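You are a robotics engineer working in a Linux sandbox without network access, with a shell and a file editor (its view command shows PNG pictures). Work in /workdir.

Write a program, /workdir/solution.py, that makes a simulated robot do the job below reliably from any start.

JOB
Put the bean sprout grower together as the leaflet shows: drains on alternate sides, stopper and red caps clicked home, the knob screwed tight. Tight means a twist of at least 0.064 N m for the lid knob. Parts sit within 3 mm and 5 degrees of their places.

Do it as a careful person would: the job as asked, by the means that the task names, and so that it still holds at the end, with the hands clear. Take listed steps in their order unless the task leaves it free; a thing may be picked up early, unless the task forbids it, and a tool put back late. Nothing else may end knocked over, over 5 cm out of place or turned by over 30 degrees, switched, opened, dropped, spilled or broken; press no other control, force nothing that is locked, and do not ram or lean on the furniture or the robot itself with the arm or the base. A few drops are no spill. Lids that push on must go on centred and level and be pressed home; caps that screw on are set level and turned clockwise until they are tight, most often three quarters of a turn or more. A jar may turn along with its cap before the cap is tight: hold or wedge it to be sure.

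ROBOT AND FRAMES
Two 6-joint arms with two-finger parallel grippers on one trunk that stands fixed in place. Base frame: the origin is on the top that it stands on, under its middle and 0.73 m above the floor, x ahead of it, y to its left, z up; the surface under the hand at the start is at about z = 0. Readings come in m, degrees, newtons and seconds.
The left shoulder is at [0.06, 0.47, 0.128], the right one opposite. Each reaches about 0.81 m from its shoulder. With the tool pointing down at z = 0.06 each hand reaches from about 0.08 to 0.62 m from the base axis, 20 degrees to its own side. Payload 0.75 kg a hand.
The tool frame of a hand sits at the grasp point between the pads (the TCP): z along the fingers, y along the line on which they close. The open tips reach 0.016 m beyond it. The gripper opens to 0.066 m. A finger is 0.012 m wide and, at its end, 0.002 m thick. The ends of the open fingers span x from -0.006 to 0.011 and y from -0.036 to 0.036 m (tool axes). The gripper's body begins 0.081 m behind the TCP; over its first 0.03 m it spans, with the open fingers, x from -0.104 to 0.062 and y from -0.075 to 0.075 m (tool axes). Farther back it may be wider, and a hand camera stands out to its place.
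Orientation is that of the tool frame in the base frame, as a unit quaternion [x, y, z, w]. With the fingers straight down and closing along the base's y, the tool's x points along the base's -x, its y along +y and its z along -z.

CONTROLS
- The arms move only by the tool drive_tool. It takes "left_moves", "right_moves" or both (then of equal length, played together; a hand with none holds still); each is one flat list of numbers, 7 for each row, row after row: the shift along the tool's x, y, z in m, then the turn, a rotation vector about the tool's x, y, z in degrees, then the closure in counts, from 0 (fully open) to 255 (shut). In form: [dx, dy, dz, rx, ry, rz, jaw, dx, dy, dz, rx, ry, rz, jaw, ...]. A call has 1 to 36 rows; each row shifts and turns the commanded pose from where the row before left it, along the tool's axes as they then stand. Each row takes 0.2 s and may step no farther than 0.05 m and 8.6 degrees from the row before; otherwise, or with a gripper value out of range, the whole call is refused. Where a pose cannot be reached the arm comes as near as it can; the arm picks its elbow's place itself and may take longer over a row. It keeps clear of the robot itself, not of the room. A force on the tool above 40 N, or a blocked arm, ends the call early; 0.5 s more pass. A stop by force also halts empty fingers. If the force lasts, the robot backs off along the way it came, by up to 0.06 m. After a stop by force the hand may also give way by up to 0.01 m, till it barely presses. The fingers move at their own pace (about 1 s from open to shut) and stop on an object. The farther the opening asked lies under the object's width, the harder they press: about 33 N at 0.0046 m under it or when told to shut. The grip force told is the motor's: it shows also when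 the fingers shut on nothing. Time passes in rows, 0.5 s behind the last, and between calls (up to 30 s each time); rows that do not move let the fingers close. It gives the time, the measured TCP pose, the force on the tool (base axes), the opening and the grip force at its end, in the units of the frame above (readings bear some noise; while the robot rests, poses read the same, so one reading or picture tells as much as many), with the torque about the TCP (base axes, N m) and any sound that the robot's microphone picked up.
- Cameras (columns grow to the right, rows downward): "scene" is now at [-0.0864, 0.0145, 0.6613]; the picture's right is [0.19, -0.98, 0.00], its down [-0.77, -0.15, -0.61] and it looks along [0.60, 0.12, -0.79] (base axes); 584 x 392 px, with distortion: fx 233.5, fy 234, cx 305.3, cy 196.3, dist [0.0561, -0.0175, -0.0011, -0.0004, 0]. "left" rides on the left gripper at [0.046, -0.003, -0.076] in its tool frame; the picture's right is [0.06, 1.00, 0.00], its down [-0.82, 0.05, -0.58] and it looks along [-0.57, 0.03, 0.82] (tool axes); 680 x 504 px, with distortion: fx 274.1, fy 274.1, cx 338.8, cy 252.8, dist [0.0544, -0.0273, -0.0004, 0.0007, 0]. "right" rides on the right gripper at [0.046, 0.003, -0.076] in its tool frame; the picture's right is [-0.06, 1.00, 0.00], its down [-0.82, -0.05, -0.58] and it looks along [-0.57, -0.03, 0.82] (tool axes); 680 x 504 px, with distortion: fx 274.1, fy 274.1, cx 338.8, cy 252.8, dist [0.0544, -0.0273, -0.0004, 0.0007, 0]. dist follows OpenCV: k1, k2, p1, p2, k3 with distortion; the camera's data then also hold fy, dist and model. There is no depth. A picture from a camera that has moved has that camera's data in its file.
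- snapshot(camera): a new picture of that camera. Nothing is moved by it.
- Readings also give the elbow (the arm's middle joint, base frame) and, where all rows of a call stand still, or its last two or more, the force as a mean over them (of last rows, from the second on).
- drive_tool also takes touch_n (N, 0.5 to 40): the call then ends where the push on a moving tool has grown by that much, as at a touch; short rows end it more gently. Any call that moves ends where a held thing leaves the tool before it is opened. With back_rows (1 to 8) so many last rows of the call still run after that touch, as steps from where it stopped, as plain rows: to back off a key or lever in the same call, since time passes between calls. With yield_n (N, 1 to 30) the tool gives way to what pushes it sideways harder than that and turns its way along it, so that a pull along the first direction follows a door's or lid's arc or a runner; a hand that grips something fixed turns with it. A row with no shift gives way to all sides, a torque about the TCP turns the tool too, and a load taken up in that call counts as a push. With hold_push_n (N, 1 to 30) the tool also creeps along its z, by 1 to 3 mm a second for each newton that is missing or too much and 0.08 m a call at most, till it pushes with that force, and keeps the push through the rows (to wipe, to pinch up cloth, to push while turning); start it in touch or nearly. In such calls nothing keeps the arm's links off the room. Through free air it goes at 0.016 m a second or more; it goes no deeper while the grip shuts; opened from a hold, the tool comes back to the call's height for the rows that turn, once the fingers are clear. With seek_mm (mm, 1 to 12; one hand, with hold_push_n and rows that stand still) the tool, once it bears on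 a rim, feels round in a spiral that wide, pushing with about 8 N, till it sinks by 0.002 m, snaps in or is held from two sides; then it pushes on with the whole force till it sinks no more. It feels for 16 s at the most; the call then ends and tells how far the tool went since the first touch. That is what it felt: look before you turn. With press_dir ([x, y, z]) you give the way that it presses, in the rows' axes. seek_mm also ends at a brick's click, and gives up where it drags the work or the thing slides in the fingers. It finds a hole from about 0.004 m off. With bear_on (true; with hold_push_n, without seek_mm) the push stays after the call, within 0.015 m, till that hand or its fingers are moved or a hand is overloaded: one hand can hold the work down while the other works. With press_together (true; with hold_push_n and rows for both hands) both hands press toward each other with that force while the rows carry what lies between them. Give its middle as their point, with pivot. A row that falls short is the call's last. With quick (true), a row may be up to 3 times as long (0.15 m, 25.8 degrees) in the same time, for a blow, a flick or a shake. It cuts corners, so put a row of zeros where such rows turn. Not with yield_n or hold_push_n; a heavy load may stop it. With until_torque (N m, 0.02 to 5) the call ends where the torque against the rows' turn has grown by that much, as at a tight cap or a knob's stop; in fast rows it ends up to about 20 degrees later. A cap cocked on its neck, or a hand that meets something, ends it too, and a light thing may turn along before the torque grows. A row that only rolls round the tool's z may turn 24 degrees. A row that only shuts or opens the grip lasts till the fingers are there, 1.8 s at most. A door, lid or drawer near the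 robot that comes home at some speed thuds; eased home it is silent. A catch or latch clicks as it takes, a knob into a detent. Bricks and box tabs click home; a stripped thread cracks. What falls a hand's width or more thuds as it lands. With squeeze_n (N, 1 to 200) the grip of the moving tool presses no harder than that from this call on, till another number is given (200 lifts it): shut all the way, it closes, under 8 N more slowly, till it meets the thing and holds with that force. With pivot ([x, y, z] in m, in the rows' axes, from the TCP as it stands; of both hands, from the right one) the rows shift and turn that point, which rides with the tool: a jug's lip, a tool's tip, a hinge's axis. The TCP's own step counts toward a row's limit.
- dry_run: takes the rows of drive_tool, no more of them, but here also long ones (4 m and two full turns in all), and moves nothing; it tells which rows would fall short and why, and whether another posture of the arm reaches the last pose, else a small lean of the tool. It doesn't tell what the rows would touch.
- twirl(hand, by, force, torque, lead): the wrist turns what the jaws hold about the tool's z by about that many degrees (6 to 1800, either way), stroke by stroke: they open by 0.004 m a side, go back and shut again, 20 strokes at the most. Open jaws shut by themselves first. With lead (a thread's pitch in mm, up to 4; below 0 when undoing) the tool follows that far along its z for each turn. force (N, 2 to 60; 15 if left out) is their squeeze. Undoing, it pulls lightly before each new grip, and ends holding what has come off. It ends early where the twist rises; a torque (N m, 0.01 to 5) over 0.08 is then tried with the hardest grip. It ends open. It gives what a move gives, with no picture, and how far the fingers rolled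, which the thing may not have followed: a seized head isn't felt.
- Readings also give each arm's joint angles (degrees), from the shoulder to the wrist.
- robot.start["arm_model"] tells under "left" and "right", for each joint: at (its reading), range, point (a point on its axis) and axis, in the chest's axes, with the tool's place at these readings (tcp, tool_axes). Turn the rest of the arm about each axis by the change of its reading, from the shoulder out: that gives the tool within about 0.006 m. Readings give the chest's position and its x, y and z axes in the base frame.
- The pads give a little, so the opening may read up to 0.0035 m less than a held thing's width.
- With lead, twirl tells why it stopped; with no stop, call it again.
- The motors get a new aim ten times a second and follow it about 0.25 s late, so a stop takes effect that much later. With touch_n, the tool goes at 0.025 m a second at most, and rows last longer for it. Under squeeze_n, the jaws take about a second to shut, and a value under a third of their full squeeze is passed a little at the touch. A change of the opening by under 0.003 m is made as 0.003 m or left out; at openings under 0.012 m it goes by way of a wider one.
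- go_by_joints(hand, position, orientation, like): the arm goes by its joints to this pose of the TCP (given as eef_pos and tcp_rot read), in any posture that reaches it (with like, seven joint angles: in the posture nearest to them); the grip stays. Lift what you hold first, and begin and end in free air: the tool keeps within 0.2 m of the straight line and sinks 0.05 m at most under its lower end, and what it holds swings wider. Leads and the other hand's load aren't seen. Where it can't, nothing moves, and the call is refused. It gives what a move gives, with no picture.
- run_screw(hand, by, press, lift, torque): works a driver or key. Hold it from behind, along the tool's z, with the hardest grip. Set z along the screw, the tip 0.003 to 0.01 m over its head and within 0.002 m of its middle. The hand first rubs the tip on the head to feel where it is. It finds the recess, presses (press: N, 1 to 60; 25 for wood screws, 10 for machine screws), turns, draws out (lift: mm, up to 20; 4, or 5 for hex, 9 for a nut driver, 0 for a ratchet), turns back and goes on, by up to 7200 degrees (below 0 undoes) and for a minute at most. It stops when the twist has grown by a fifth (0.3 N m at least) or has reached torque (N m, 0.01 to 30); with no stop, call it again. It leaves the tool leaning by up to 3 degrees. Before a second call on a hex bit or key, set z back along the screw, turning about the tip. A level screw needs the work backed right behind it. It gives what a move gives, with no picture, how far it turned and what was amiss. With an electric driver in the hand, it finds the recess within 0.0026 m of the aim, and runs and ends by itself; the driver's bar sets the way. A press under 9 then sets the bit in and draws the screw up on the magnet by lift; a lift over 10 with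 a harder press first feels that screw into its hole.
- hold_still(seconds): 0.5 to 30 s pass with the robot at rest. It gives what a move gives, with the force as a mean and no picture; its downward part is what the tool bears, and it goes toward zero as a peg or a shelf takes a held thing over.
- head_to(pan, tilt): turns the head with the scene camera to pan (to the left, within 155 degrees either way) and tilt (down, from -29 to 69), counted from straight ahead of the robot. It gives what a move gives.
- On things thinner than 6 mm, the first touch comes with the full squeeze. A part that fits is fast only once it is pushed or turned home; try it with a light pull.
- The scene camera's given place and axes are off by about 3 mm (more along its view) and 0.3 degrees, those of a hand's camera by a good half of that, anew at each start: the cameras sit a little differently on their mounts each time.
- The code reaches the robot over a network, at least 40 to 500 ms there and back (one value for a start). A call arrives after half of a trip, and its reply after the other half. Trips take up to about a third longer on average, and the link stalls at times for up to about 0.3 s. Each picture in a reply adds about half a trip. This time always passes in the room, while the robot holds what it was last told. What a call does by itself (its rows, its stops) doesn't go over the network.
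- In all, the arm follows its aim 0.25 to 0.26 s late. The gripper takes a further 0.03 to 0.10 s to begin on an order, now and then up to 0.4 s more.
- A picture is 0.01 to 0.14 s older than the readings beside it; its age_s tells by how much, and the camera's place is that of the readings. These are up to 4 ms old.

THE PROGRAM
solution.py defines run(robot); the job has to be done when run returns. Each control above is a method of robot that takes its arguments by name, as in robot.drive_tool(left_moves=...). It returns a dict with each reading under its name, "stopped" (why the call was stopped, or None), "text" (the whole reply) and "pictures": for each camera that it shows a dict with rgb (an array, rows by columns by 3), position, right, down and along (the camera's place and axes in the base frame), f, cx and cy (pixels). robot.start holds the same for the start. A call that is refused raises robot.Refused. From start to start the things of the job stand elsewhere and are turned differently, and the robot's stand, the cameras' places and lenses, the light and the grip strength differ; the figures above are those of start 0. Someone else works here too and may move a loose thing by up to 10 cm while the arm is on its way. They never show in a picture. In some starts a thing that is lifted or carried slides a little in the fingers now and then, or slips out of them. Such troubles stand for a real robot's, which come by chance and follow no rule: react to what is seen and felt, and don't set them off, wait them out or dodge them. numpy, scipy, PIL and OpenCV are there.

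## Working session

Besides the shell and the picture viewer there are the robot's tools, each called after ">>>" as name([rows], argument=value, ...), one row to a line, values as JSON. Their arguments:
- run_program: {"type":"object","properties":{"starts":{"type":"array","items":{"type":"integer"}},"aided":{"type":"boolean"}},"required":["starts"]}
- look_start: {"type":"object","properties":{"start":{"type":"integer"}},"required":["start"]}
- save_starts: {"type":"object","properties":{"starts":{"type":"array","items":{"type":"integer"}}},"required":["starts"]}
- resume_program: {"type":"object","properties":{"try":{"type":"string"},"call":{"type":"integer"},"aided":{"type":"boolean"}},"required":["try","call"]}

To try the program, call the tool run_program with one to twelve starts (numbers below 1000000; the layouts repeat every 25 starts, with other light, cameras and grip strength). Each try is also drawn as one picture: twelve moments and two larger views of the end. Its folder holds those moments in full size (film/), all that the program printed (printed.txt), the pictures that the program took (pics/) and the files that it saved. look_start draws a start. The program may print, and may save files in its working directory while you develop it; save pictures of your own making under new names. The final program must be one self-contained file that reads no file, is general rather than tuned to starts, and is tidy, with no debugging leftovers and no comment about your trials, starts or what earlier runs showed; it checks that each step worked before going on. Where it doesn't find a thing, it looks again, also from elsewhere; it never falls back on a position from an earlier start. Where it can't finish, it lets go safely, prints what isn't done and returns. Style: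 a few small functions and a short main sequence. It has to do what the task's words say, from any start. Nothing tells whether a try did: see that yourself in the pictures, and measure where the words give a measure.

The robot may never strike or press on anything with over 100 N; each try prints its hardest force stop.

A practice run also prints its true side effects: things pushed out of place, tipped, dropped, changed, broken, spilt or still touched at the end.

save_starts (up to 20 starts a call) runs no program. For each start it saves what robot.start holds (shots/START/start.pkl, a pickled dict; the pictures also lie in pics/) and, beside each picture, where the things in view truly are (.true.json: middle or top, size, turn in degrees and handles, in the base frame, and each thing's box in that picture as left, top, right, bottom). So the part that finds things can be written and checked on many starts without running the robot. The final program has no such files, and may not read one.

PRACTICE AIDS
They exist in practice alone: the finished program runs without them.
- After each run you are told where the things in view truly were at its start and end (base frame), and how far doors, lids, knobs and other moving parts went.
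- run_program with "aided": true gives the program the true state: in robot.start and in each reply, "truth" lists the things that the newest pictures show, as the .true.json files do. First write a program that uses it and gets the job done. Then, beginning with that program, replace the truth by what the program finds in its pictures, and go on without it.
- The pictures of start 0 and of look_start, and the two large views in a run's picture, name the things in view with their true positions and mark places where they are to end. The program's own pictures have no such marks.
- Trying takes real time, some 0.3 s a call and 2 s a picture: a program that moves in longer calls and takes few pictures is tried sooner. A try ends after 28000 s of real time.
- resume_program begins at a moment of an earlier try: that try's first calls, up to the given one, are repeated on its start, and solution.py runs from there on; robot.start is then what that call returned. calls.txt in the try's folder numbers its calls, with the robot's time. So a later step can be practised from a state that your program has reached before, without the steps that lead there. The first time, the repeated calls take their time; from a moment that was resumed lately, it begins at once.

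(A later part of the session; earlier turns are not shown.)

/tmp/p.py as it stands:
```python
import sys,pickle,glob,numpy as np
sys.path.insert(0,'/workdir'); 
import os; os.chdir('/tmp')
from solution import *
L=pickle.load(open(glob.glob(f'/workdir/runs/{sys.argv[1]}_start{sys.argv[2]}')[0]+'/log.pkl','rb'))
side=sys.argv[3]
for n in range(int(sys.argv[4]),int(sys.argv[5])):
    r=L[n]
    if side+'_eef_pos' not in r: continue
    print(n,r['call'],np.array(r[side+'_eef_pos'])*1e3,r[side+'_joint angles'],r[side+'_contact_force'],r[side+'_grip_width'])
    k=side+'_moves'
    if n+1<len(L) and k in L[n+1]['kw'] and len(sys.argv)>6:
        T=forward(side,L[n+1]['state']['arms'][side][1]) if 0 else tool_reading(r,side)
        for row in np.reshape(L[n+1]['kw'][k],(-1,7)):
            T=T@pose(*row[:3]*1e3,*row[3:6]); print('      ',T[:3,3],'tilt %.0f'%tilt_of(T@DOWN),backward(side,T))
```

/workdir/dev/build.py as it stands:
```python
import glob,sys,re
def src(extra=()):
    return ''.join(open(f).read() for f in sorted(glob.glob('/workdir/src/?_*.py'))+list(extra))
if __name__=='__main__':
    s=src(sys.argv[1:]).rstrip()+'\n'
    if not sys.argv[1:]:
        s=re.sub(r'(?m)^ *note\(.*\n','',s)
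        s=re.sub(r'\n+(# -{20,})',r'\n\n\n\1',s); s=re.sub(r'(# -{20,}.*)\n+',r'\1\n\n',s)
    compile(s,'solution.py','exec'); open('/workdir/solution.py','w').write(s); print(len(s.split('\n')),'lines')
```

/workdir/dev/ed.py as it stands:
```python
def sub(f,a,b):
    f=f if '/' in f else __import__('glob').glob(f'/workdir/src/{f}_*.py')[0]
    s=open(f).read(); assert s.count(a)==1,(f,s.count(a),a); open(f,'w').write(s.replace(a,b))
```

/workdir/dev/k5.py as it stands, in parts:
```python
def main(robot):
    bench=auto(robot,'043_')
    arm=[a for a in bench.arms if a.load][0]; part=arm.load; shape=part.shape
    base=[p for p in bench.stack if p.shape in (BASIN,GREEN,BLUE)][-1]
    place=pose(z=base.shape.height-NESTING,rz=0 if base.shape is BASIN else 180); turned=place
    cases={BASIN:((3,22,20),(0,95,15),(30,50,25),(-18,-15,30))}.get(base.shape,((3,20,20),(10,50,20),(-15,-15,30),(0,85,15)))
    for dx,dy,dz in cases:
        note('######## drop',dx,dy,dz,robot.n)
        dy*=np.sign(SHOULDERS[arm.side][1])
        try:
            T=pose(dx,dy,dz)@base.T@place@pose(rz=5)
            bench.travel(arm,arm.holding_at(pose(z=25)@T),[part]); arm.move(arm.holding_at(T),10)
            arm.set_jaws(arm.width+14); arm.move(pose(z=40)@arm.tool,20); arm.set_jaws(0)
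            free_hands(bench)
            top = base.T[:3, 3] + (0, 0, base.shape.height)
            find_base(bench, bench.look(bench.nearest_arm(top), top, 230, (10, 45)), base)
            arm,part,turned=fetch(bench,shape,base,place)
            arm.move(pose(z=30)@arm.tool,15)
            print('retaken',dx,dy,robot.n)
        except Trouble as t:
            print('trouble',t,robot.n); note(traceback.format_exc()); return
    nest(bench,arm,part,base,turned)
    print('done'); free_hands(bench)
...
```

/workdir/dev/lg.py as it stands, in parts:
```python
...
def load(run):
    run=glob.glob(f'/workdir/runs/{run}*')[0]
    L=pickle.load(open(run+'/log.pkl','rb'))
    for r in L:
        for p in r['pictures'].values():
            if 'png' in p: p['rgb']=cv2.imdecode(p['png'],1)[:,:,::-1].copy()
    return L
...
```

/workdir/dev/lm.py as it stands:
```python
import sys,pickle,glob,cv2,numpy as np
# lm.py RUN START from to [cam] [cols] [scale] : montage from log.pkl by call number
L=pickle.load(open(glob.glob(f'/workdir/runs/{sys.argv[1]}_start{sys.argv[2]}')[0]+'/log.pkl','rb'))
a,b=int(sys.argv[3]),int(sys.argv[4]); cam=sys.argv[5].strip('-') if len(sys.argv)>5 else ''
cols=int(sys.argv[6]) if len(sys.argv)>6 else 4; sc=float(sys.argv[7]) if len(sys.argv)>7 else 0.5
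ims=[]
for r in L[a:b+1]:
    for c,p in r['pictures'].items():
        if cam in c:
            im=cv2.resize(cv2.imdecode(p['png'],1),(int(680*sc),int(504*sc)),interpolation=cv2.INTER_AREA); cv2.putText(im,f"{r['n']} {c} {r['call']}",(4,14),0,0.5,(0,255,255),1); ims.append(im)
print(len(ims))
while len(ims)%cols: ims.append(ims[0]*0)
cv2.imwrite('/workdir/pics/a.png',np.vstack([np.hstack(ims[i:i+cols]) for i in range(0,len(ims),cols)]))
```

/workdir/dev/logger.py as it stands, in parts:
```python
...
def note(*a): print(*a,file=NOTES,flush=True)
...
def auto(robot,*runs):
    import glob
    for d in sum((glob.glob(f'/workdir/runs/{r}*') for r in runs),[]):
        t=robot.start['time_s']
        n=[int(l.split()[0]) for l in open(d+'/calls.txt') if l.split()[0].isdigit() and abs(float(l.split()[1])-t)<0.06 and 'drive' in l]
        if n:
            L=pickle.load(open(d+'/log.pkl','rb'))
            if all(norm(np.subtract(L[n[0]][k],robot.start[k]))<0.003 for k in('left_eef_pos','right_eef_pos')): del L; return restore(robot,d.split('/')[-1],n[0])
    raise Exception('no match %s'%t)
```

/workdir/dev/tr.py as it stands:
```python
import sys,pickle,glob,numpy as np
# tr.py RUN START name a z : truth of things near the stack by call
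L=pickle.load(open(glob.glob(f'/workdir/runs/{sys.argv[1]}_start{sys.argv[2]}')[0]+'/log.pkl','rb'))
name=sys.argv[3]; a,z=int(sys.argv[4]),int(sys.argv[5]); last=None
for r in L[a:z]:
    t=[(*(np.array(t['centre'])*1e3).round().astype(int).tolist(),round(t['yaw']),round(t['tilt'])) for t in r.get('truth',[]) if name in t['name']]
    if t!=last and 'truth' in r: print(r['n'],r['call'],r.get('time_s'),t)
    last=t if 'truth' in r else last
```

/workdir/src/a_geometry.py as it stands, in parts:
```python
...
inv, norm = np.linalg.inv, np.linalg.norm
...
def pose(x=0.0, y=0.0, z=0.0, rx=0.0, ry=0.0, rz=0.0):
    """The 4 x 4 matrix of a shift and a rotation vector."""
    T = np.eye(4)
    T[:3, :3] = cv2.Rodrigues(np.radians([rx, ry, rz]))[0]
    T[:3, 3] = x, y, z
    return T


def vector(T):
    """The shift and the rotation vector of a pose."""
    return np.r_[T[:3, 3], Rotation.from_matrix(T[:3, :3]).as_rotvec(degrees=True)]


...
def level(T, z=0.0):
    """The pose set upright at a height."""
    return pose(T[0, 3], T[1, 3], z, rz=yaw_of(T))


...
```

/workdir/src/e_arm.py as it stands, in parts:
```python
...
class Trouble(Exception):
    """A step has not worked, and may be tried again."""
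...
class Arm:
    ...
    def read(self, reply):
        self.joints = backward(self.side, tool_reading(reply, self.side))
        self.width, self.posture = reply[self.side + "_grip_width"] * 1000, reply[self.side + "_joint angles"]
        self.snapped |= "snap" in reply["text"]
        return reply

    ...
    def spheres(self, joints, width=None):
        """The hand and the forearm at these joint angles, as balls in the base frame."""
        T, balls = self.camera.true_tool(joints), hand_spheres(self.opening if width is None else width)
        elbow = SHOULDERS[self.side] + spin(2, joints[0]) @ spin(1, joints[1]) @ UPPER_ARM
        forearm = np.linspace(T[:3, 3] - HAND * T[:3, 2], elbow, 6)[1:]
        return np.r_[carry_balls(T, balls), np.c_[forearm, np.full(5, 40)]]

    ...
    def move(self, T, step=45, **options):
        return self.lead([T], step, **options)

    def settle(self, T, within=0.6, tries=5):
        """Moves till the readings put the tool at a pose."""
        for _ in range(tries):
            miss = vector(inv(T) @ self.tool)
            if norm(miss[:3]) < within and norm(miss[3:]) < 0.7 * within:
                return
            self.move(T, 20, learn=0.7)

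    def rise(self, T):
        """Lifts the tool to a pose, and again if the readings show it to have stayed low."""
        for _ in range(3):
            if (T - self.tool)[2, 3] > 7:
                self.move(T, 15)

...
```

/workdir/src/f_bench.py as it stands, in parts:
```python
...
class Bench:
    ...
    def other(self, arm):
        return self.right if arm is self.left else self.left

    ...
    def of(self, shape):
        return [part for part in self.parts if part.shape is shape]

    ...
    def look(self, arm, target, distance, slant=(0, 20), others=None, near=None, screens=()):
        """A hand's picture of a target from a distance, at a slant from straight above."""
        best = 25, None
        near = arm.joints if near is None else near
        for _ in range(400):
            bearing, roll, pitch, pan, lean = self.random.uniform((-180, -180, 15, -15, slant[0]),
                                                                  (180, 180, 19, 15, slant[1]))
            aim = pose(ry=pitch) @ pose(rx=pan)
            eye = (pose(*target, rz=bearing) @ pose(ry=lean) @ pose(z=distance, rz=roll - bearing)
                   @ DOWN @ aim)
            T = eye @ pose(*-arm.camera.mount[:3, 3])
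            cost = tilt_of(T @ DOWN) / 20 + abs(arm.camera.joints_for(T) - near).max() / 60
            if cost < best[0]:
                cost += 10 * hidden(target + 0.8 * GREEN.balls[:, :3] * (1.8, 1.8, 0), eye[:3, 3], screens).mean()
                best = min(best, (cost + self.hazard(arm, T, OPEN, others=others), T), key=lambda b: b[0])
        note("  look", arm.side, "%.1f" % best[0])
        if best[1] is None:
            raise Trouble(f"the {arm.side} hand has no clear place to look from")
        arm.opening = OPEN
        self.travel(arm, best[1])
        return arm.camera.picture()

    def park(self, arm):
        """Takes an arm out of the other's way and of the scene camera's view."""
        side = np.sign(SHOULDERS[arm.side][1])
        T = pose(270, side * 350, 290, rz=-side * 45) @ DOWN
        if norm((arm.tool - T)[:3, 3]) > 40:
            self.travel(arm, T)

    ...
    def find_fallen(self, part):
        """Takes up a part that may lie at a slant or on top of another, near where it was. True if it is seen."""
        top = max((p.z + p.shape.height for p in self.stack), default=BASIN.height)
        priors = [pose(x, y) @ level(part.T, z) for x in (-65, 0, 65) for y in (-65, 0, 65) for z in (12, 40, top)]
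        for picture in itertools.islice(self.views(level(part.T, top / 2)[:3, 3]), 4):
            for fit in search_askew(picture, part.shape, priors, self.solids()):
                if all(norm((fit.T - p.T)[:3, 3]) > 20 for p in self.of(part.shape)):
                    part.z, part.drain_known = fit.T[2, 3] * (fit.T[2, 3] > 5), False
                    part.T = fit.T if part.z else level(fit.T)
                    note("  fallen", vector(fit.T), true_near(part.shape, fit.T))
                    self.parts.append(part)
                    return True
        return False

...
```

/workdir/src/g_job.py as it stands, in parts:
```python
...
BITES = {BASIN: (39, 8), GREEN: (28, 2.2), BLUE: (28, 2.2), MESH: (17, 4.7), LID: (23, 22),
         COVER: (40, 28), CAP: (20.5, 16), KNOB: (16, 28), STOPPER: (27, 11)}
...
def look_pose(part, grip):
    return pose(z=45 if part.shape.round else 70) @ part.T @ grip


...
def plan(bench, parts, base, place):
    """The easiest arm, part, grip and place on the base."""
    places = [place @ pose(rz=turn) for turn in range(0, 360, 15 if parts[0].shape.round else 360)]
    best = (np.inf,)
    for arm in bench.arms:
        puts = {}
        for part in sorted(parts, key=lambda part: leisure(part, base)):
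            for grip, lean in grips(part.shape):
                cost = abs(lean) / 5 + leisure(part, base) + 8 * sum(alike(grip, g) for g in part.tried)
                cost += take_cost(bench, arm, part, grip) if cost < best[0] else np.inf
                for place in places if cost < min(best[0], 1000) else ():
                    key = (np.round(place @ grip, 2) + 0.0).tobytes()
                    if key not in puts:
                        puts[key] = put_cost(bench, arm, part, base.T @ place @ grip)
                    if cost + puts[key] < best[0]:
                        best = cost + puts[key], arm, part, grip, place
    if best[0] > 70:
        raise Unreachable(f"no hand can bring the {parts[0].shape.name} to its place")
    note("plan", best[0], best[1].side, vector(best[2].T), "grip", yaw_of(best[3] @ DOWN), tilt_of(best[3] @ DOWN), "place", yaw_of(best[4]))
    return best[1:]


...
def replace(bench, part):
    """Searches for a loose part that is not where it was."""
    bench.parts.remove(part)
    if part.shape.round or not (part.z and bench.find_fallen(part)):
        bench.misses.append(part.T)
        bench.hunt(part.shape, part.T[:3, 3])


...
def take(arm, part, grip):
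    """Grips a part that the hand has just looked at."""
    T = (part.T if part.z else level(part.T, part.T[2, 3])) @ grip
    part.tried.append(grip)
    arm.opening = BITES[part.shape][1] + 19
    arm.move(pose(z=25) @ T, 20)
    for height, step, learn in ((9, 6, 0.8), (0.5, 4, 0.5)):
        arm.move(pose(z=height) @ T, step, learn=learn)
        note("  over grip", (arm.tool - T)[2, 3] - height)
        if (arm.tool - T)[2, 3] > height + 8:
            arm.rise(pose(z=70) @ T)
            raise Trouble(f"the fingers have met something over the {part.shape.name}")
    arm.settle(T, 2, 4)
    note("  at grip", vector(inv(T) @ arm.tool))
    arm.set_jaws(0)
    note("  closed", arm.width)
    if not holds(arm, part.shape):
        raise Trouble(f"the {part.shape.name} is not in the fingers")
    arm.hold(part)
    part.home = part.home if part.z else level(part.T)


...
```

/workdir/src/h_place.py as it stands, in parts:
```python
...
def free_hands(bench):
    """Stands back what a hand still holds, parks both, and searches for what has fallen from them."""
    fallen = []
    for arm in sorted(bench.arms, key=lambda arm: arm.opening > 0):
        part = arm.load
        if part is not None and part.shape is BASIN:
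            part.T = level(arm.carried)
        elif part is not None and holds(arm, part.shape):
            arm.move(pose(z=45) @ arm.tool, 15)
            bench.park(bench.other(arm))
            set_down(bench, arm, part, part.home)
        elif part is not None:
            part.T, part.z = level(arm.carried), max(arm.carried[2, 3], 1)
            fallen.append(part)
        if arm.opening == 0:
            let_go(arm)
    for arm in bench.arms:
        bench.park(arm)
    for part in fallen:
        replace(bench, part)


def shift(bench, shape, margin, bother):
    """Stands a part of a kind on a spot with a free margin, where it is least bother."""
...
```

```bash
cd /workdir/dev; cat > e2.py <<'EOF'
from ed import sub
sub('h','''    for arm in bench.arms:
        bench.park(arm)
    for part in fallen:
        replace(bench, part)
''','''    for part in fallen:
        replace(bench, part)
    for arm in bench.arms:
        bench.park(arm)
''')
sub('h','''"""Stands back what a hand still holds, parks both, and searches for what has fallen from them."""''','''"""Stands back what a hand still holds, searches for what has fallen from one, and parks both."""''')
sub('f','''        near = arm.joints if near is None else near
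''','''        near = arm.joints if near is None else near
        others = self.other(arm).spheres(self.other(arm).joints) if others is None else others
''')
sub('/workdir/dev/logger.py','''        n=[int(l.split()[0]) for l in open(d+'/calls.txt') if l.split()[0].isdigit() and abs(float(l.split()[1])-t)<0.06 and 'drive' in l]
''','''        n=[k for e,k in sorted((abs(float(l.split()[1])-t),int(l.split()[0])) for l in open(d+'/calls.txt') if l.split()[0].isdigit() and 'drive' in l) if e<0.6]
''')
EOF
python3 e2.py; python3 build.py logger.py k5.py
```

```text
1886 lines
```

>>> resume_program(try="043_start358", call=144, aided=true)

```text
start 358: the program ran to its end; ended at 429 s after 99 calls; force stops 0; side effects: none; picture: runs/046_start358/film.png
truly, at the start (base frame, m): drip basin middle [0.257, 0.02, 0.028], turned -92.0 degrees; sprouting tray middle [0.229, 0.175, 0.022], turned -84.0 degrees; seed mesh middle [0.206, -0.157, 0.012], turned -62.0 degrees; sprouting tray middle [0.261, 0.354, 0.022], turned -95.0 degrees; seed mesh middle [0.216, -0.323, 0.012], turned -72.0 degrees; sprouting tray middle [0.437, 0.178, 0.022], turned -95.0 degrees; seed mesh middle [0.385, -0.148, 0.012], turned -94.0 degrees; watering tray middle [0.465, 0.352, 0.022], turned -110.0 degrees; grower lid middle [0.433, -0.333, 0.018], turned -90.0 degrees; basin stopper middle [0.509, 0.004, 0.017], turned -99.0 degrees; siphon cap middle [0.342, 0.131, 0.012], turned -73.0 degrees; siphon cap middle [0.365, -0.059, 0.012], turned -91.0 degrees; siphon cap middle [0.445, 0.044, 0.012], turned -81.0 degrees; siphon cap middle [0.482, -0.094, 0.012], turned -84.0 degrees; lid knob middle [0.359, -0.005, 0.013], turned -85.0 degrees; sprout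 grower leaflet middle [0.649, -0.099, 0.133], turned -92.0 degrees
truly, at the end (base frame, m): drip basin middle [0.22, 0.014, 0.028], turned -90.0 degrees; sprouting tray middle [0.22, 0.013, 0.071], turned -90.0 degrees; seed mesh middle [0.22, 0.013, 0.069], turned -91.0 degrees; sprouting tray middle [0.243, 0.144, 0.044], turned 90.0 degrees; seed mesh middle [0.216, -0.323, 0.012], turned -72.0 degrees; sprouting tray middle [0.437, 0.178, 0.022], turned -95.0 degrees; seed mesh middle [0.385, -0.148, 0.012], turned -94.0 degrees; watering tray middle [0.465, 0.352, 0.022], turned -110.0 degrees; grower lid middle [0.433, -0.333, 0.018], turned -90.0 degrees; siphon cap middle [0.22, -0.023, 0.069], turned -149.0 degrees; siphon cap middle [0.365, -0.059, 0.012], turned -91.0 degrees; siphon cap middle [0.445, 0.044, 0.012], turned -81.0 degrees; siphon cap middle [0.482, -0.094, 0.012], turned -84.0 degrees; lid knob middle [0.359, -0.005, 0.013], turned -85.0 degrees; rinsing jug middle [0.351, -0.51, 0.06], turned -90.0 degrees; mung bean tin middle [0.342, 0.51, 0.067], turned -90.0 degrees
retaken 3 20.0 165
retaken 10 50.0 186
retaken -15 -15.0 210
trouble the fingers have met something over the green tray 243
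```

```bash
cd /workdir; cut -c1-200 runs/046_start358/notes.txt | grep -v "travel\|look " | sed -n '/drop 0 85/,$p' | head -40; cd dev; python3 tr.py 046 358 "sprouting tray" 210 243 | cut -c1-110 | uniq -f3 | head -30; python3 lm.py 046 358 210 243 - 4 0.5
```

```text
######## drop 0 85 15 210
  askew [(array([220.,  27.,  73.,  11., -11.,  89.]), np.float64(0.95), np.int64(119), np.float64(0.53)), (array([246., 133.,  26., -20.,  20.,  88.]), np.float64(0.94), np.int64(153), np.float64(0.3
  fallen [219.64  27.11  73.34  10.88 -10.94  88.77] <220 13 71 yaw -90 tilt 0>
  find green tray [-0.  0.  0.  0.  0. -0.] share 0.00 count 0 score 0.00
  stack search [-108.84   18.93   -2.21   -0.09   -0.19   12.43] 0.616822429906542 66
plan 9.681085057609398 left [219.64  27.11  73.34  10.88 -10.94  88.77] grip 90.0 0.0 place 180.0
  find green tray [-12.33  -1.72  -8.58  -9.26   0.3    1.24] share 0.45 count 56 score 0.12
  find green tray [ 2.64 -6.99 -3.46  0.14  0.13  0.11] share 0.49 count 80 score 0.09
  find green tray [  6.64  -1.42 -28.04  -6.42  -0.07  -0.01] share 0.58 count 88 score 0.14
  pipe marks {90: 413, 270: 426}
plan 13.345418347941642 left [221.14  33.73  55.3   -5.02  -5.06  89.14] grip 180.0 0.0 place 180.0
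  find green tray [ 1.01  3.53 -5.03  5.48  0.13  0.03] share 0.74 count 98 score 0.23
  pipe marks {90: 523, 270: 416}
plan 14.366470473990262 left [218.21  34.79  49.9   -0.8   -0.68  89.26] grip 180.0 0.0 place 180.0
  find green tray [ -4.59 -12.09   2.87  -0.04   0.48   0.2 ] share 0.49 count 69 score 0.12
  find green tray [ -0.02  -0.13 -32.43  -0.44   0.38   0.05] share 0.73 count 110 score 0.17
  pipe marks {0: 291, 90: 415, 270: 464}
plan 14.171911835339358 left [218.34  34.76  50.91  -0.64  -0.04  89.31] grip -1.4033418597069752e-14 0.0 place 180.0
  find green tray [-5.4  -7.11  2.92  0.44  0.37  0.06] share 0.60 count 91 score 0.20
  pipe marks {0: 416, 90: 544, 180: 300, 270: 256}
plan 7.882033965125013 right [225.38  29.28  76.26   0.06   0.64  89.37] grip -90.00000000000001 0.0 place 180.0
  find green tray [-1.46 -0.78  5.96 -0.31  0.61  0.13] share 0.52 count 89 score 0.14
  find green tray [-1.65 -0.77 -4.18 -0.39  1.06  0.16] share 0.51 count 88 score 0.14
  askew [(array([219.,  12.,  50.,  -0.,   0.,  89.]), np.float64(0.99), np.int64(103), np.float64(0.33)), (array([219.,  12.,  50.,  -0.,   0.,  89.]), np.float64(0.99), np.int64(103), np.float64(0.3
  fallen [245.47 133.71  25.48 -19.67  18.95  88.08] <247 144 44 yaw 90 tilt 25>
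plan 18.91250588783927 left [245.47 133.71  25.48 -19.67  18.95  88.08] grip -90.00000000000001 0.0 place 180.0
  find green tray [ 0.16  1.23 -0.64  0.74  0.29  0.06] share 0.94 count 164 score 0.54
  pipe marks {0: 120, 90: 10, 180: 7, 270: 10}
plan 18.66489166198843 left [244.24 133.59  24.82 -19.3   19.75  87.94] grip -90.00000000000001 0.0 place 180.0
  find green tray [ 2.75  1.4   0.36 -0.14 -0.27  0.17] share 0.95 count 107 score 0.21
  over grip 16.20946446403788
Traceback (most recent call last):
  File "solution.py", line 1878, in main
    arm,part,turned=fetch(bench,shape,base,place)
                    ~~~~~^^^^^^^^^^^^^^^^^^^^^^^^
  File "solution.py", line 1335, in fetch
    take(arm, part, grip)
    ~~~~^^^^^^^^^^^^^^^^^
  File "solution.py", line 1315, in take
    raise Trouble(f"the fingers have met something over the {part.shape.name}")
210 drive_tool 358.6 [(220, 14, 71, -90, 0), (205, 0, 145, 95, 0), (437, 178, 22, -95, 0)]
211 drive_tool 360.2 [(220, 14, 71, -90, 0), (220, 102, 151, 95, 4), (437, 178, 22, -95, 0)]
212 drive_tool 361.6 [(220, 14, 71, -90, 0), (220, 101, 127, 95, 4), (437, 178, 22, -95, 0)]
213 drive_tool 363.0 [(220, 13, 71, -91, 0), (242, 133, 64, 69, 46), (437, 178, 22, -95, 0)]
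214 drive_tool 364.4 [(220, 13, 71, -90, 0), (247, 144, 44, 90, 25), (437, 178, 22, -95, 0)]
242 drive_tool 427.5 [(220, 13, 71, -90, 0), (247, 145, 55, 90, 14), (437, 178, 22, -95, 0)]
10
```

View /workdir/pics/a.png

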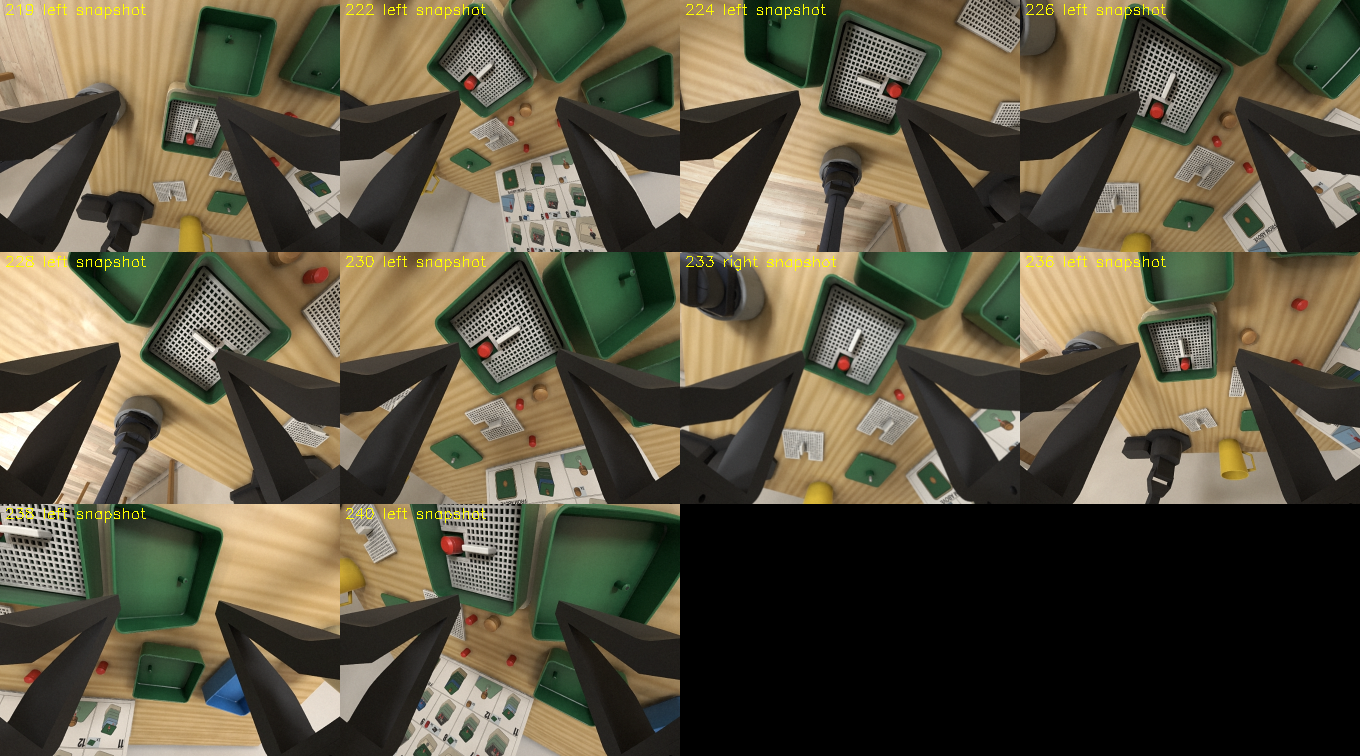

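```bash
cd /workdir/dev; cat > e3.py <<'EOF'
from ed import sub
sub('f','''                if all(norm((fit.T - p.T)[:3, 3]) > 20 for p in self.of(part.shape)):
''','''                if all(norm((fit.T - p.T) @ (0, 0, p.shape.height, 1)) > 32 for p in self.of(part.shape)):
''')
sub('g','''    return pose(z=45 if part.shape.round else 70) @ part.T @ grip
''','''    return part.T @ pose(z=45 if part.shape.round else 70) @ grip
''')
sub('g','''    T = (part.T if part.z else level(part.T, part.T[2, 3])) @ grip
    part.tried.append(grip)
    arm.opening = BITES[part.shape][1] + 19
    arm.move(pose(z=25) @ T, 20)
    for height, step, learn in ((9, 6, 0.8), (0.5, 4, 0.5)):
        arm.move(pose(z=height) @ T, step, learn=learn)
        note("  over grip", (arm.tool - T)[2, 3] - height)
        if (arm.tool - T)[2, 3] > height + 8:
            arm.rise(pose(z=70) @ T)
            raise Trouble(f"the fingers have met something over the {part.shape.name}")
    arm.settle(T, 2, 4)
    note("  at grip", vector(inv(T) @ arm.tool))
''','''    def over(height):
        return (part.T if part.z else level(part.T, part.T[2, 3])) @ pose(z=height) @ grip

    part.tried.append(grip)
    arm.opening = BITES[part.shape][1] + 19
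    arm.move(over(25), 20)
    for T, step, learn in ((over(9), 6, 0.8), (over(0.5), 4, 0.5)):
        arm.move(T, step, learn=learn)
        note("  over grip", (arm.tool - T)[2, 3])
        if (arm.tool - T)[2, 3] > 8:
            arm.rise(over(70))
            raise Trouble(f"the fingers have met something over the {part.shape.name}")
    arm.settle(over(0), 2, 4)
    note("  at grip", vector(inv(over(0)) @ arm.tool))
''')
EOF
python3 e3.py; sed -i 's/((3,20,20),(10,50,20),(-15,-15,30),(0,85,15))/((0,85,15),(25,70,25),(-10,100,30))/' k5.py; python3 build.py logger.py k5.py
grep -n "" ../runs/043_start363/notes.txt | grep -n -B14 -A6 "TROUBLE" | cut -c1-200 | grep -v "travel\|look " | head -70
```

```text
1888 lines
77-77:  find green tray [-0.21 -0.32  1.34 -0.32  0.15 -0.02] share 0.89 count 136 score 0.28
78-78:  sunk [ 0.24 -0.06  0.22  0.29 -0.38  0.18] [ 0.46  0.28 -1.11  0.6  -0.52  0.2 ] <207 -16 71 yaw -90 tilt 0>
79-79:  find green tray [ 0.02 -0.06  0.39  0.1   0.07  0.34] share 0.93 count 153 score 0.33
80-80:  sits [ 0.02 -0.06  0.39  0.1   0.07  0.34] <207 -16 71 yaw -90 tilt 0>
82-82:===== mesh 81
83-83:plan 15.967897486717561 right [ 259.28 -164.06    0.      0.      0.    -83.66] grip 180.0 0.0 place 0.0
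86-86:  find mesh [-0.29 -0.9   1.53 -0.32  0.24 -0.05] share 0.95 count 110 score 0.66
87-87:  over grip -0.18345399738786838
88-88:  over grip 0.03564164831589167
89-89:  at grip [ 0.97 -0.64 -0.54  0.04 -0.07  0.35]
90-90:  closed 0.0
91:91:  TROUBLE the mesh is not in the fingers 88
95-95:  find green tray [ 2.38 -0.28  0.12  0.31 -0.5   0.22] share 0.99 count 101 score 0.74
96-96:plan 20.0 right [ 471.12 -160.06    0.     -0.     -0.   -100.19] grip 180.0 0.0 place 0.0
--
176-176:  find green tray [ 0.02  0.52 -2.65 -0.28  0.74 -0.07] share 0.94 count 135 score 0.37
177-177:  sunk [ 0.64  0.04  0.25 -0.08 -0.01  0.08] [ 0.59 -0.48  2.9   0.2  -0.76  0.16] <208 -16 109 yaw 90 tilt 0>
178-178:  find green tray [ 0.57  0.08  0.26 -0.29  0.29 -0.02] share 0.89 count 127 score 0.36
179-179:  sits [ 0.57  0.08  0.26 -0.29  0.29 -0.02] <208 -16 109 yaw 90 tilt 0>
181-181:===== mesh 169
182-182:plan 23.0 right [ 232.07 -360.28    0.     -0.     -0.    -90.59] grip 0.0 14.999999999999996 place 0.0
185-185:  find mesh [-1.07 -0.56  1.38 -0.29  0.07  0.14] share 0.95 count 79 score 0.71
186-186:  over grip 0.6094086426330385
187-187:  over grip 1.5825380741783555
188-188:  at grip [-0.46  1.48 -1.66 -0.27  0.17 -0.15]
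189-189:   # 180 drive_tool stopped in row 1 (right hand): the force on the tool passed its limit at 47 N (the readings are from after the stop); the commanded pose is now the measured one ['stopped i
190:190:  TROUBLE the right arm has not got there 180
194-194:  find green tray [ 0.3   0.56  1.48  0.08 -0.79  0.22] share 0.76 count 106 score 0.16
195-195:plan 23.728603502134256 right [ 258.35 -163.87    0.      0.      0.    -83.71] grip 0.0 0.0 place 0.0
```

>>> resume_program(try="043_start358", call=144, aided=true)

```text
start 358: the program ran to its end; ended at 436 s after 101 calls; force stops 0; side effects: none; picture: runs/047_start358/film.png
truly, at the start (base frame, m): drip basin middle [0.257, 0.02, 0.028], turned -92.0 degrees; sprouting tray middle [0.229, 0.175, 0.022], turned -84.0 degrees; seed mesh middle [0.206, -0.157, 0.012], turned -62.0 degrees; sprouting tray middle [0.261, 0.354, 0.022], turned -95.0 degrees; seed mesh middle [0.216, -0.323, 0.012], turned -72.0 degrees; sprouting tray middle [0.437, 0.178, 0.022], turned -95.0 degrees; seed mesh middle [0.385, -0.148, 0.012], turned -94.0 degrees; watering tray middle [0.465, 0.352, 0.022], turned -110.0 degrees; grower lid middle [0.433, -0.333, 0.018], turned -90.0 degrees; basin stopper middle [0.509, 0.004, 0.017], turned -99.0 degrees; siphon cap middle [0.342, 0.131, 0.012], turned -73.0 degrees; siphon cap middle [0.365, -0.059, 0.012], turned -91.0 degrees; siphon cap middle [0.445, 0.044, 0.012], turned -81.0 degrees; siphon cap middle [0.482, -0.094, 0.012], turned -84.0 degrees; lid knob middle [0.359, -0.005, 0.013], turned -85.0 degrees; sprout grower leaflet middle [0.649, -0.099, 0.133], turned -92.0 degrees
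truly, at the end (base frame, m): drip basin middle [0.22, 0.014, 0.028], turned -90.0 degrees; sprouting tray middle [0.221, 0.014, 0.071], turned -90.0 degrees; sprouting tray middle [0.221, 0.014, 0.109], turned 90.0 degrees; seed mesh middle [0.216, -0.323, 0.012], turned -72.0 degrees; sprouting tray middle [0.437, 0.178, 0.022], turned -95.0 degrees; seed mesh middle [0.385, -0.148, 0.012], turned -94.0 degrees; watering tray middle [0.465, 0.352, 0.022], turned -110.0 degrees; grower lid middle [0.433, -0.333, 0.018], turned -90.0 degrees; siphon cap middle [0.365, -0.059, 0.012], turned -91.0 degrees; siphon cap middle [0.445, 0.044, 0.012], turned -81.0 degrees; siphon cap middle [0.482, -0.094, 0.012], turned -84.0 degrees; lid knob middle [0.359, -0.005, 0.013], turned -85.0 degrees; mung bean tin middle [0.342, 0.51, 0.067], turned -90.0 degrees; rinsing jug middle [0.351, -0.51, 0.06], turned -90.0 degrees
retaken 0 85.0 165
retaken 25 70.0 209
retaken -10 100.0 230
done
```

```bash
cd /workdir; cut -c1-230 runs/047_start358/notes.txt | grep -v "travel\|look " | sed -n '/drop 25/,/drop -10/p' | sed 's/np.float64//g; s/np.int64//g; s/array//g'| head -40; cd dev;  python3 tr.py 047 358 "sprouting tray" 165 209 | cut -c1-110 | uniq -f3 | head -30; python3 lm.py 043 363 82 92 - 2 1;  python3 /tmp/p.py 043 363 right 82 90
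```

```text
######## drop 25 70 25 165
  askew [(([217.,  12.,  46.,   2.,  -1.,  89.]), (0.86), (118), (0.14)), (([233.,  47.,  74., -15., -13.,  89.]), (0.65), (97), (0.12)), (([245.,  36.,  97., 
  askew [(([211.,  14.,  54.,   3.,   2.,  89.]), (0.94), (105), (0.38)), (([203.,  13.,  68.,   6.,   4.,  90.]), (0.9), (114), (0.33)), (([202.,  13.,  70., 
  fallen [364.12 144.34  76.74  14.09   8.55  87.53] <437 178 22 yaw -95 tilt 0>
  find green tray [-1.93  0.64  1.01 -0.03  0.2  -0.21] share 0.68 count 94 score 0.33
plan 19.63435100823569 left [364.12 144.34  76.74  14.09   8.55  87.53] grip 180.0 0.0 place 180.0
  find green tray [-4.01 -3.24  0.67  0.06 -1.81  1.2 ] share 0.06 count 8 score -0.00
  find green tray [-7.4  -3.49 -0.97  0.02  0.02 -0.01] share 0.06 count 11 score -0.00
  find green tray [-4.13  3.45  1.81  2.89  0.74  1.73] share 0.06 count 10 score 0.00
  askew [(([434., 178.,  -0.,   0.,   0.,  85.]), (1.0), (132), (0.55)), (([434., 178.,  -0.,   0.,   0.,  85.]), (1.0), (126), (0.55)), (([434., 178.,  -0.,  
  askew [(([435., 175.,  -4.,   2.,  -0.,  86.]), (1.0), (62), (0.65)), (([417., 168.,  17.,   6.,   2.,  87.]), (0.72), (91), (0.27)), (([413., 166.,  22.,   
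  fallen [365.03 144.89  75.57  14.17   8.03  87.26] <437 178 22 yaw -95 tilt 0>
plan 19.735753824813756 left [365.03 144.89  75.57  14.17   8.03  87.26] grip 180.0 0.0 place 180.0
  find green tray [ 3.96 -1.65  0.63 -1.64  0.72  2.95] share 0.14 count 25 score 0.00
  find green tray [ 2.88  2.21  0.61  0.12 -0.02 -2.14] share 0.15 count 25 score 0.00
  find green tray [ -5.52 -10.96   2.82   0.02   7.38  -2.65] share 0.24 count 31 score 0.01
  askew [(([230.,  99.,  19., -27.,  25.,  86.]), (0.95), (101), (0.76)), (([230.,  99.,  18., -26.,  24.,  87.]), (0.95), (101), (0.76)), (([230.,  98.,  27.,
  fallen [229.76  98.91  18.94 -26.97  25.49  86.48] <231 123 61 yaw 90 tilt 57>
plan 8.67716843639605 left [229.76  98.91  18.94 -26.97  25.49  86.48] grip -1.4033418597069752e-14 0.0 place 180.0
  find green tray [-3.27 -0.41  2.92  0.05 -0.05 -0.58] share 0.33 count 49 score 0.07
  find green tray [ 4.59  7.02  1.19 -0.26  0.3   0.11] share 0.31 count 39 score 0.05
  find green tray [ -0.47   1.79 -13.1    0.14  18.45   0.18] share 0.27 count 38 score 0.04
  askew [(([224.,  21.,  41.,   5., -12.,  92.]), (0.8), (80), (0.44)), (([224.,  21.,  41.,   5., -12.,  92.]), (0.8), (79), (0.43)), (([224.,  21.,  41.,   5
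  askew [(([239., 106.,  30., -43.,  44.,  83.]), (0.98), (114), (0.73)), (([235., 105.,  37., -44.,  44.,  82.]), (1.0), (106), (0.76)), (([207.,  13.,  60., 
  fallen [238.63 105.83  29.6  -43.19  43.95  83.05] <231 123 61 yaw 90 tilt 57>
plan 9.510655594824936 left [238.63 105.83  29.6  -43.19  43.95  83.05] grip 180.0 0.0 place 180.0
  find green tray [-7.67  4.18  6.22  1.33 -0.26  0.61] share 0.72 count 139 score 0.35
  pipe marks {0: 135, 90: 11, 270: 16}
plan 9.510881585846994 left [234.58 106.62  39.5  -41.8   44.94  83.03] grip -1.4033418597069752e-14 0.0 place 180.0
  find green tray [ 7.76  4.02 -5.27 -5.63  0.63  3.25] share 0.25 count 40 score 0.01
  find green tray [ 0.39 10.05  0.25 -0.11 -0.22 -1.47] share 0.23 count 29 score 0.02
  find green tray [  4.     4.79   9.72 -11.58  -8.5   -4.11] share 0.17 count 22 score 0.00
  askew [(([220.,  13.,  50.,  -2.,  -1.,  89.]), (0.98), (105), (0.81)), (([229., 150.,  -0.,   2.,  -1.,  89.]), (0.93), (107), (0.56)), (([213.,  14.,  58.,
  fallen [229.41 150.39  -0.35   1.75  -1.44  89.4 ] <231 151 22 yaw 90 tilt 0>
plan 13.794764408083447 left [229.41 150.39   0.     0.     0.    89.41] grip 180.0 0.0 place 180.0
  find green tray [ 0.88  1.02  0.95  0.09 -0.08 -0.19] share 0.93 count 150 score 0.77
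  pipe marks {0: 101, 90: 13, 180: 10, 270: 10}
plan 13.875646057412814 left [228.39 151.28   0.95   0.13   0.01  89.23] grip 180.0 0.0 place 180.0
  find green tray [ 0.19 -0.31  1.3  -0.04  0.06 -0.08] share 0.99 count 141 score 0.76
  over grip 0.8597073089249321
165 drive_tool 285.2 [(220, 13, 71, -90, 0), (203, 153, 51, 90, 1), (437, 178, 22, -95, 0)]
166 drive_tool 287.6 [(220, 13, 71, -90, 0), (245, 83, 159, 95, 1), (437, 178, 22, -95, 0)]
167 drive_tool 289.0 [(220, 13, 71, -90, 0), (245, 84, 133, 95, 1), (437, 178, 22, -95, 0)]
168 drive_tool 290.0 [(220, 14, 71, -90, 0), (231, 123, 61, 90, 57), (437, 178, 22, -95, 0)]
197 drive_tool 356.3 [(220, 14, 71, -90, 0), (231, 151, 22, 90, 0), (437, 178, 22, -95, 0)]
208 drive_tool 376.9 [(220, 14, 71, -90, 0), (233, 151, 22, 90, 0), (437, 178, 22, -95, 0)]
1
82 drive_tool [ 262.5 -353.1  287. ] [28.9, -21.3, 0.0, 100.2, 1.3, 103.1, -15.2] [-3.9, -1.0, -4.1] 0.0659
83 drive_tool [ 260.3 -173.8   92.2] [55.1, 7.0, 0.0, 108.1, 1.6, 67.8, -40.3] [-3.5, -5.7, -0.4] 0.0659
85 drive_tool [ 257.9 -171.2   49.1] [55.8, 10.9, 0.0, 111.9, 1.4, 59.7, -39.6] [1.7, 0.8, 2.9] 0.0234
86 drive_tool [ 255.8 -169.5   33. ] [56.2, 12.6, 0.0, 113.1, 1.4, 56.6, -39.2] [0.8, 0.6, 2.8] 0.0234
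87 drive_tool [ 256.6 -171.8   24.7] [55.9, 13.3, 0.0, 114.0, 1.6, 55.1, -39.3] [0.8, 1.1, 2.4] 0.0234
88 drive_tool [ 256.5 -171.9   24.4] [55.8, 13.3, 0.0, 114.2, 1.8, 54.9, -39.7] [0.4, -1.0, 2.6] 0.0
89 drive_tool [ 256.8 -172.4   24. ] [55.8, 13.3, 0.0, 114.2, 1.6, 54.9, -39.3] [0.3, -0.4, 2.7] 0.012
```

View /workdir/pics/a.png

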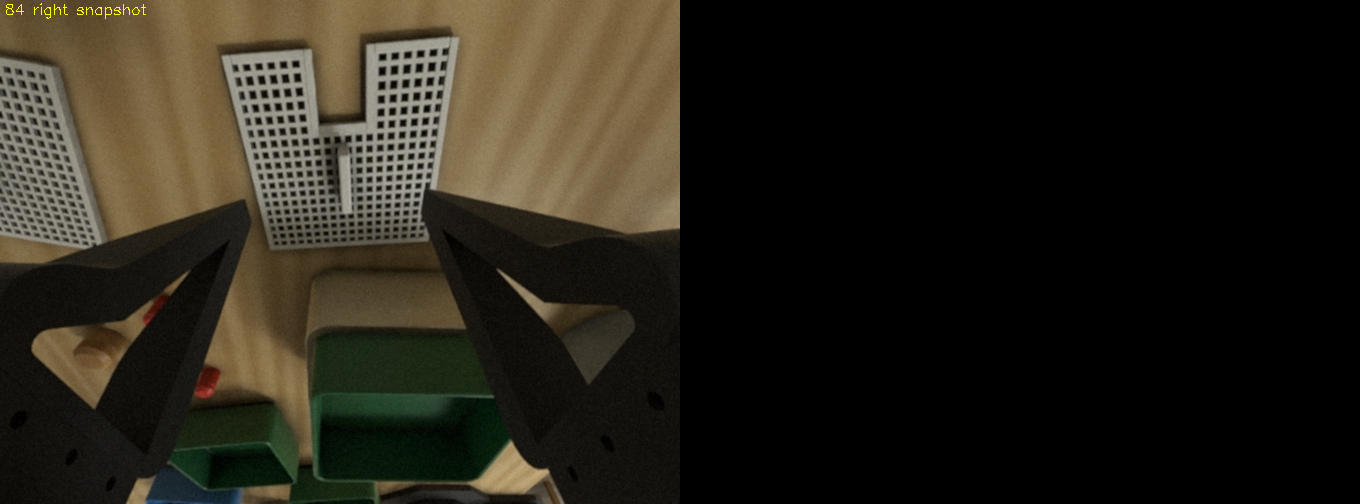

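```bash
cd /workdir/dev; cat > mm.py <<'EOF'
import pickle,glob,numpy as np,re,sys
for d in sorted(glob.glob('/workdir/runs/0[3-4]*_start*')):
    try: N=open(d+'/notes.txt').read().split('\n')
    except: continue
    sec=''
    for i,l in enumerate(N):
        if l.startswith('====='): sec=l
        if l.startswith('plan'): pl=l
        if l.startswith('  find'): fi=l
        if l.startswith('  at grip'): ag=l
        if l.startswith('  closed') and 'mesh' in sec:
            w=float(l.split()[1])
            print(d.split('/')[-1],'%4.1f'%w,re.sub(r'\s+',' ',pl[pl.index(' ',6):])[:75],re.sub(r'\s+',' ',fi[11:])[:38],re.sub(r'\s+',' ',ag[9:]))
EOF
python3 mm.py > /tmp/mm.txt; wc -l /tmp/mm.txt; awk '{print $2}' /tmp/mm.txt | sort -n | uniq -c; awk '$2<3.6||$2>5.5' /tmp/mm.txt; python3 - <<'EOF'
import pickle
L=pickle.load(open('/workdir/runs/043_start363/log.pkl','rb'))
for i in range(84,91):
    r=L[i]; print(i,r.get('time_s'),r.get('right_grip_width'),r.get('right_finger_force'),[ (t['centre'],t['yaw'],t['tilt']) for t in r.get('truth',[]) if t['name']=='seed mesh' and abs(t['centre'][0]-.26)<.02])
print(L[88]['text'][:1200]); print(L[88]['kw'])
EOF
```

```text
160 /tmp/mm.txt
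      1 0.0
     36 4.7
     63 4.8
     45 4.9
     15 5.0
043_start363  0.0  right [ 259.28 -164.06 0. 0. 0. -83.66] grip 180.0 0.0 place 0.0  [-0.29 -0.9 1.53 -0.32 0.24 -0.05] sh  [ 0.97 -0.64 -0.54 0.04 -0.07 0.35]
84 None None None [([0.254, -0.165, 0.012], -84.0, 0)]
85 196.1 0.0234 0.0 []
86 197.9 0.0234 0.1 []
87 199.7 0.0234 0.1 []
88 201.3 0.0 21.8 []
89 202.8 0.012 0.0 []
90 204.9 0.012 0.1 []
time_s: 201.3
left_eef_pos: [0.2634, 0.3415, 0.2945]
left_tcp_rot: [0.389, 0.921, -0.024, 0.02]
left_contact_force: [1.5, -1.6, -0.2]
left_mean force: [2.03, -1.52, -0.08]
left_ft_torque: [-0.08, -0.13, 0.0]
left_grip_width: 0.0143
left_finger_force: 0.0
left_joint angles: [30.2, -22.8, 0.0, 100.0, 2.5, 100.1, -15.1]
left_elbow: [0.0068, 0.501, 0.428]
right_eef_pos: [0.2565, -0.1719, 0.0244]
right_tcp_rot: [0.733, -0.68, -0.01, 0.022]
right_contact_force: [0.4, -1.0, 2.6]
right_mean force: [0.42, 0.91, 2.99]
right_ft_torque: [-0.03, -0.01, 0.02]
right_grip_width: 0.0
right_finger_force: 21.8
right_joint angles: [55.8, 13.3, 0.0, 114.2, 1.8, 54.9, -39.7]
right_elbow: [0.131, -0.3649, 0.406]
right joints allow a turn about the tool's z of: [210.0, -130.0]
chest position: [0.0, 0.0002, 0.1282]
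chest axes: [[1.0, 0.0, 0.0], [0.0, 1.0, 0.0], [0.0, 0.0, 1.0]]
head pan, tilt: [0.0, 58.0]
{'right_moves': [-2.842170943040401e-17, -2.842170943040401e-17, 0.0, 1.25231876869275e-16, 1.2317367280974486e-17, -7.620785370999878e-17, 255.0]}
```

```bash
cd /workdir/dev; python3 tr.py 043 363 "seed mesh" 82 200 | cut -c1-130 | uniq -f3 | head -12;  python3 /tmp/p.py 043 363 right 174 183; sed -n '195,212p' ../runs/043_start363/notes.txt | cut -c1-170
```

```text
82 drive_tool 190.7 [(254, -165, 12, -84, 0), (225, -360, 12, -91, 0), (464, -164, 12, -101, 0)]
85 drive_tool 196.1 [(176, -175, 12, -87, 0), (225, -360, 12, -91, 0), (464, -164, 12, -101, 0)]
99 drive_tool 222.7 [(176, -175, 12, -87, 0), (225, -360, 12, -91, 0), (465, -164, 12, -102, 0)]
100 drive_tool 224.3 [(176, -175, 12, -87, 0), (225, -360, 12, -91, 0), (464, -164, 36, -101, 1)]
101 drive_tool 227.2 [(176, -175, 12, -87, 0), (225, -360, 12, -91, 0), (162, -141, 144, -90, 11)]
104 drive_tool 234.3 [(176, -175, 12, -87, 0), (225, -360, 12, -91, 0), (206, -14, 126, -90, 12)]
106 drive_tool 236.6 [(176, -175, 12, -87, 0), (225, -360, 12, -91, 0), (205, -15, 118, -90, 15)]
108 drive_tool 240.6 [(176, -175, 12, -87, 0), (225, -360, 12, -91, 0), (207, -20, 98, -90, 15)]
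109 drive_tool 244.5 [(176, -175, 12, -87, 0), (225, -360, 12, -91, 0), (207, -16, 70, -90, 1)]
110 drive_tool 247.2 [(176, -175, 12, -87, 0), (225, -360, 12, -91, 0), (207, -16, 69, -90, 0)]
130 drive_tool 285.9 [(176, -175, 12, -87, 0), (225, -360, 12, -91, 0), (208, -16, 69, -89, 0)]
136 drive_tool 294.5 [(176, -175, 12, -87, 0), (225, -360, 12, -91, 0), (208, -17, 69, -89, 0)]
174 drive_tool [ 226.5 -361.7   33.3] [42.5, -6.9, 0.0, 140.7, -11.0, 59.6, 141.6] [0.6, 0.8, 4.5] 0.0234
175 drive_tool [ 227.9 -363.3   25.8] [42.6, -5.4, 0.0, 141.2, -12.0, 57.8, 143.1] [0.1, 0.4, 11.7] 0.0236
176 drive_tool [ 228.  -363.2   25.6] [42.5, -5.4, 0.0, 141.2, -11.9, 57.7, 142.6] [0.0, -1.5, 19.5] 0.0236
177 drive_tool [ 228.  -363.1   25.6] [42.5, -5.5, 0.0, 141.2, -11.9, 57.6, 142.5] [-2.3, -3.3, 22.8] 0.0236
178 drive_tool [ 228.  -363.1   25.5] [42.5, -5.5, 0.0, 141.2, -11.9, 57.6, 142.5] [-0.3, -3.6, 26.1] 0.0236
179 drive_tool [ 228.1 -363.    25.4] [42.5, -5.5, 0.0, 141.3, -11.9, 57.6, 142.5] [-0.9, -3.1, 32.1] 0.0236
180 drive_tool [ 228.  -362.1   26.4] [43.0, -5.6, 0.0, 141.3, -12.1, 57.5, 143.0] [-1.4, -1.4, 0.4] 0.0203
181 drive_tool [ 228.  -362.6   26.4] [42.7, -5.6, 0.0, 141.2, -11.9, 57.6, 142.3] [0.1, -0.9, -1.3] 0.0325
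182 drive_tool [ 226.1 -359.1   81.8] [42.9, -14.3, 0.0, 136.2, -9.7, 70.4, 139.8] [0.3, -0.4, -5.4] 0.0325
plan 23.728603502134256 right [ 258.35 -163.87    0.      0.      0.    -83.71] grip 0.0 0.0 place 0.0
  travel right 20 cost 0.0 0.0
  find mesh [ 5.38 -9.89  0.85 -0.16  0.11 -2.75] share 0.28 count 29 score 0.02
  look right 0.6
  travel right 4 cost 0.0 0.0
  hunted mesh [ 181.07 -173.95    1.23    0.26    0.24  -86.54] score 0.75
plan 16.32456153094681 right [ 181.07 -173.95    0.      0.      0.    -86.54] grip 0.0 0.0 place 0.0
  travel right 5 cost 0.0 0.0
  find mesh [-0.46 -0.18  2.04 -0.32  0.37  0.04] share 0.96 count 106 score 0.71
  over grip -1.1115888596619357
  over grip -0.2635996476733169
  at grip [-0.56 -0.9  -0.24  0.24 -0.3  -0.15]
  closed 4.8999999999999995
  travel right 29 cost 0.0 0.0
  look left 4.7
  travel left 10 cost 0.0 0.0
  find green tray [ 0.22  1.59 -0.65 -0.12 -0.37 -0.09] share 0.87 count 131 score 0.42
  travel right 5 cost 0.0 0.0
```

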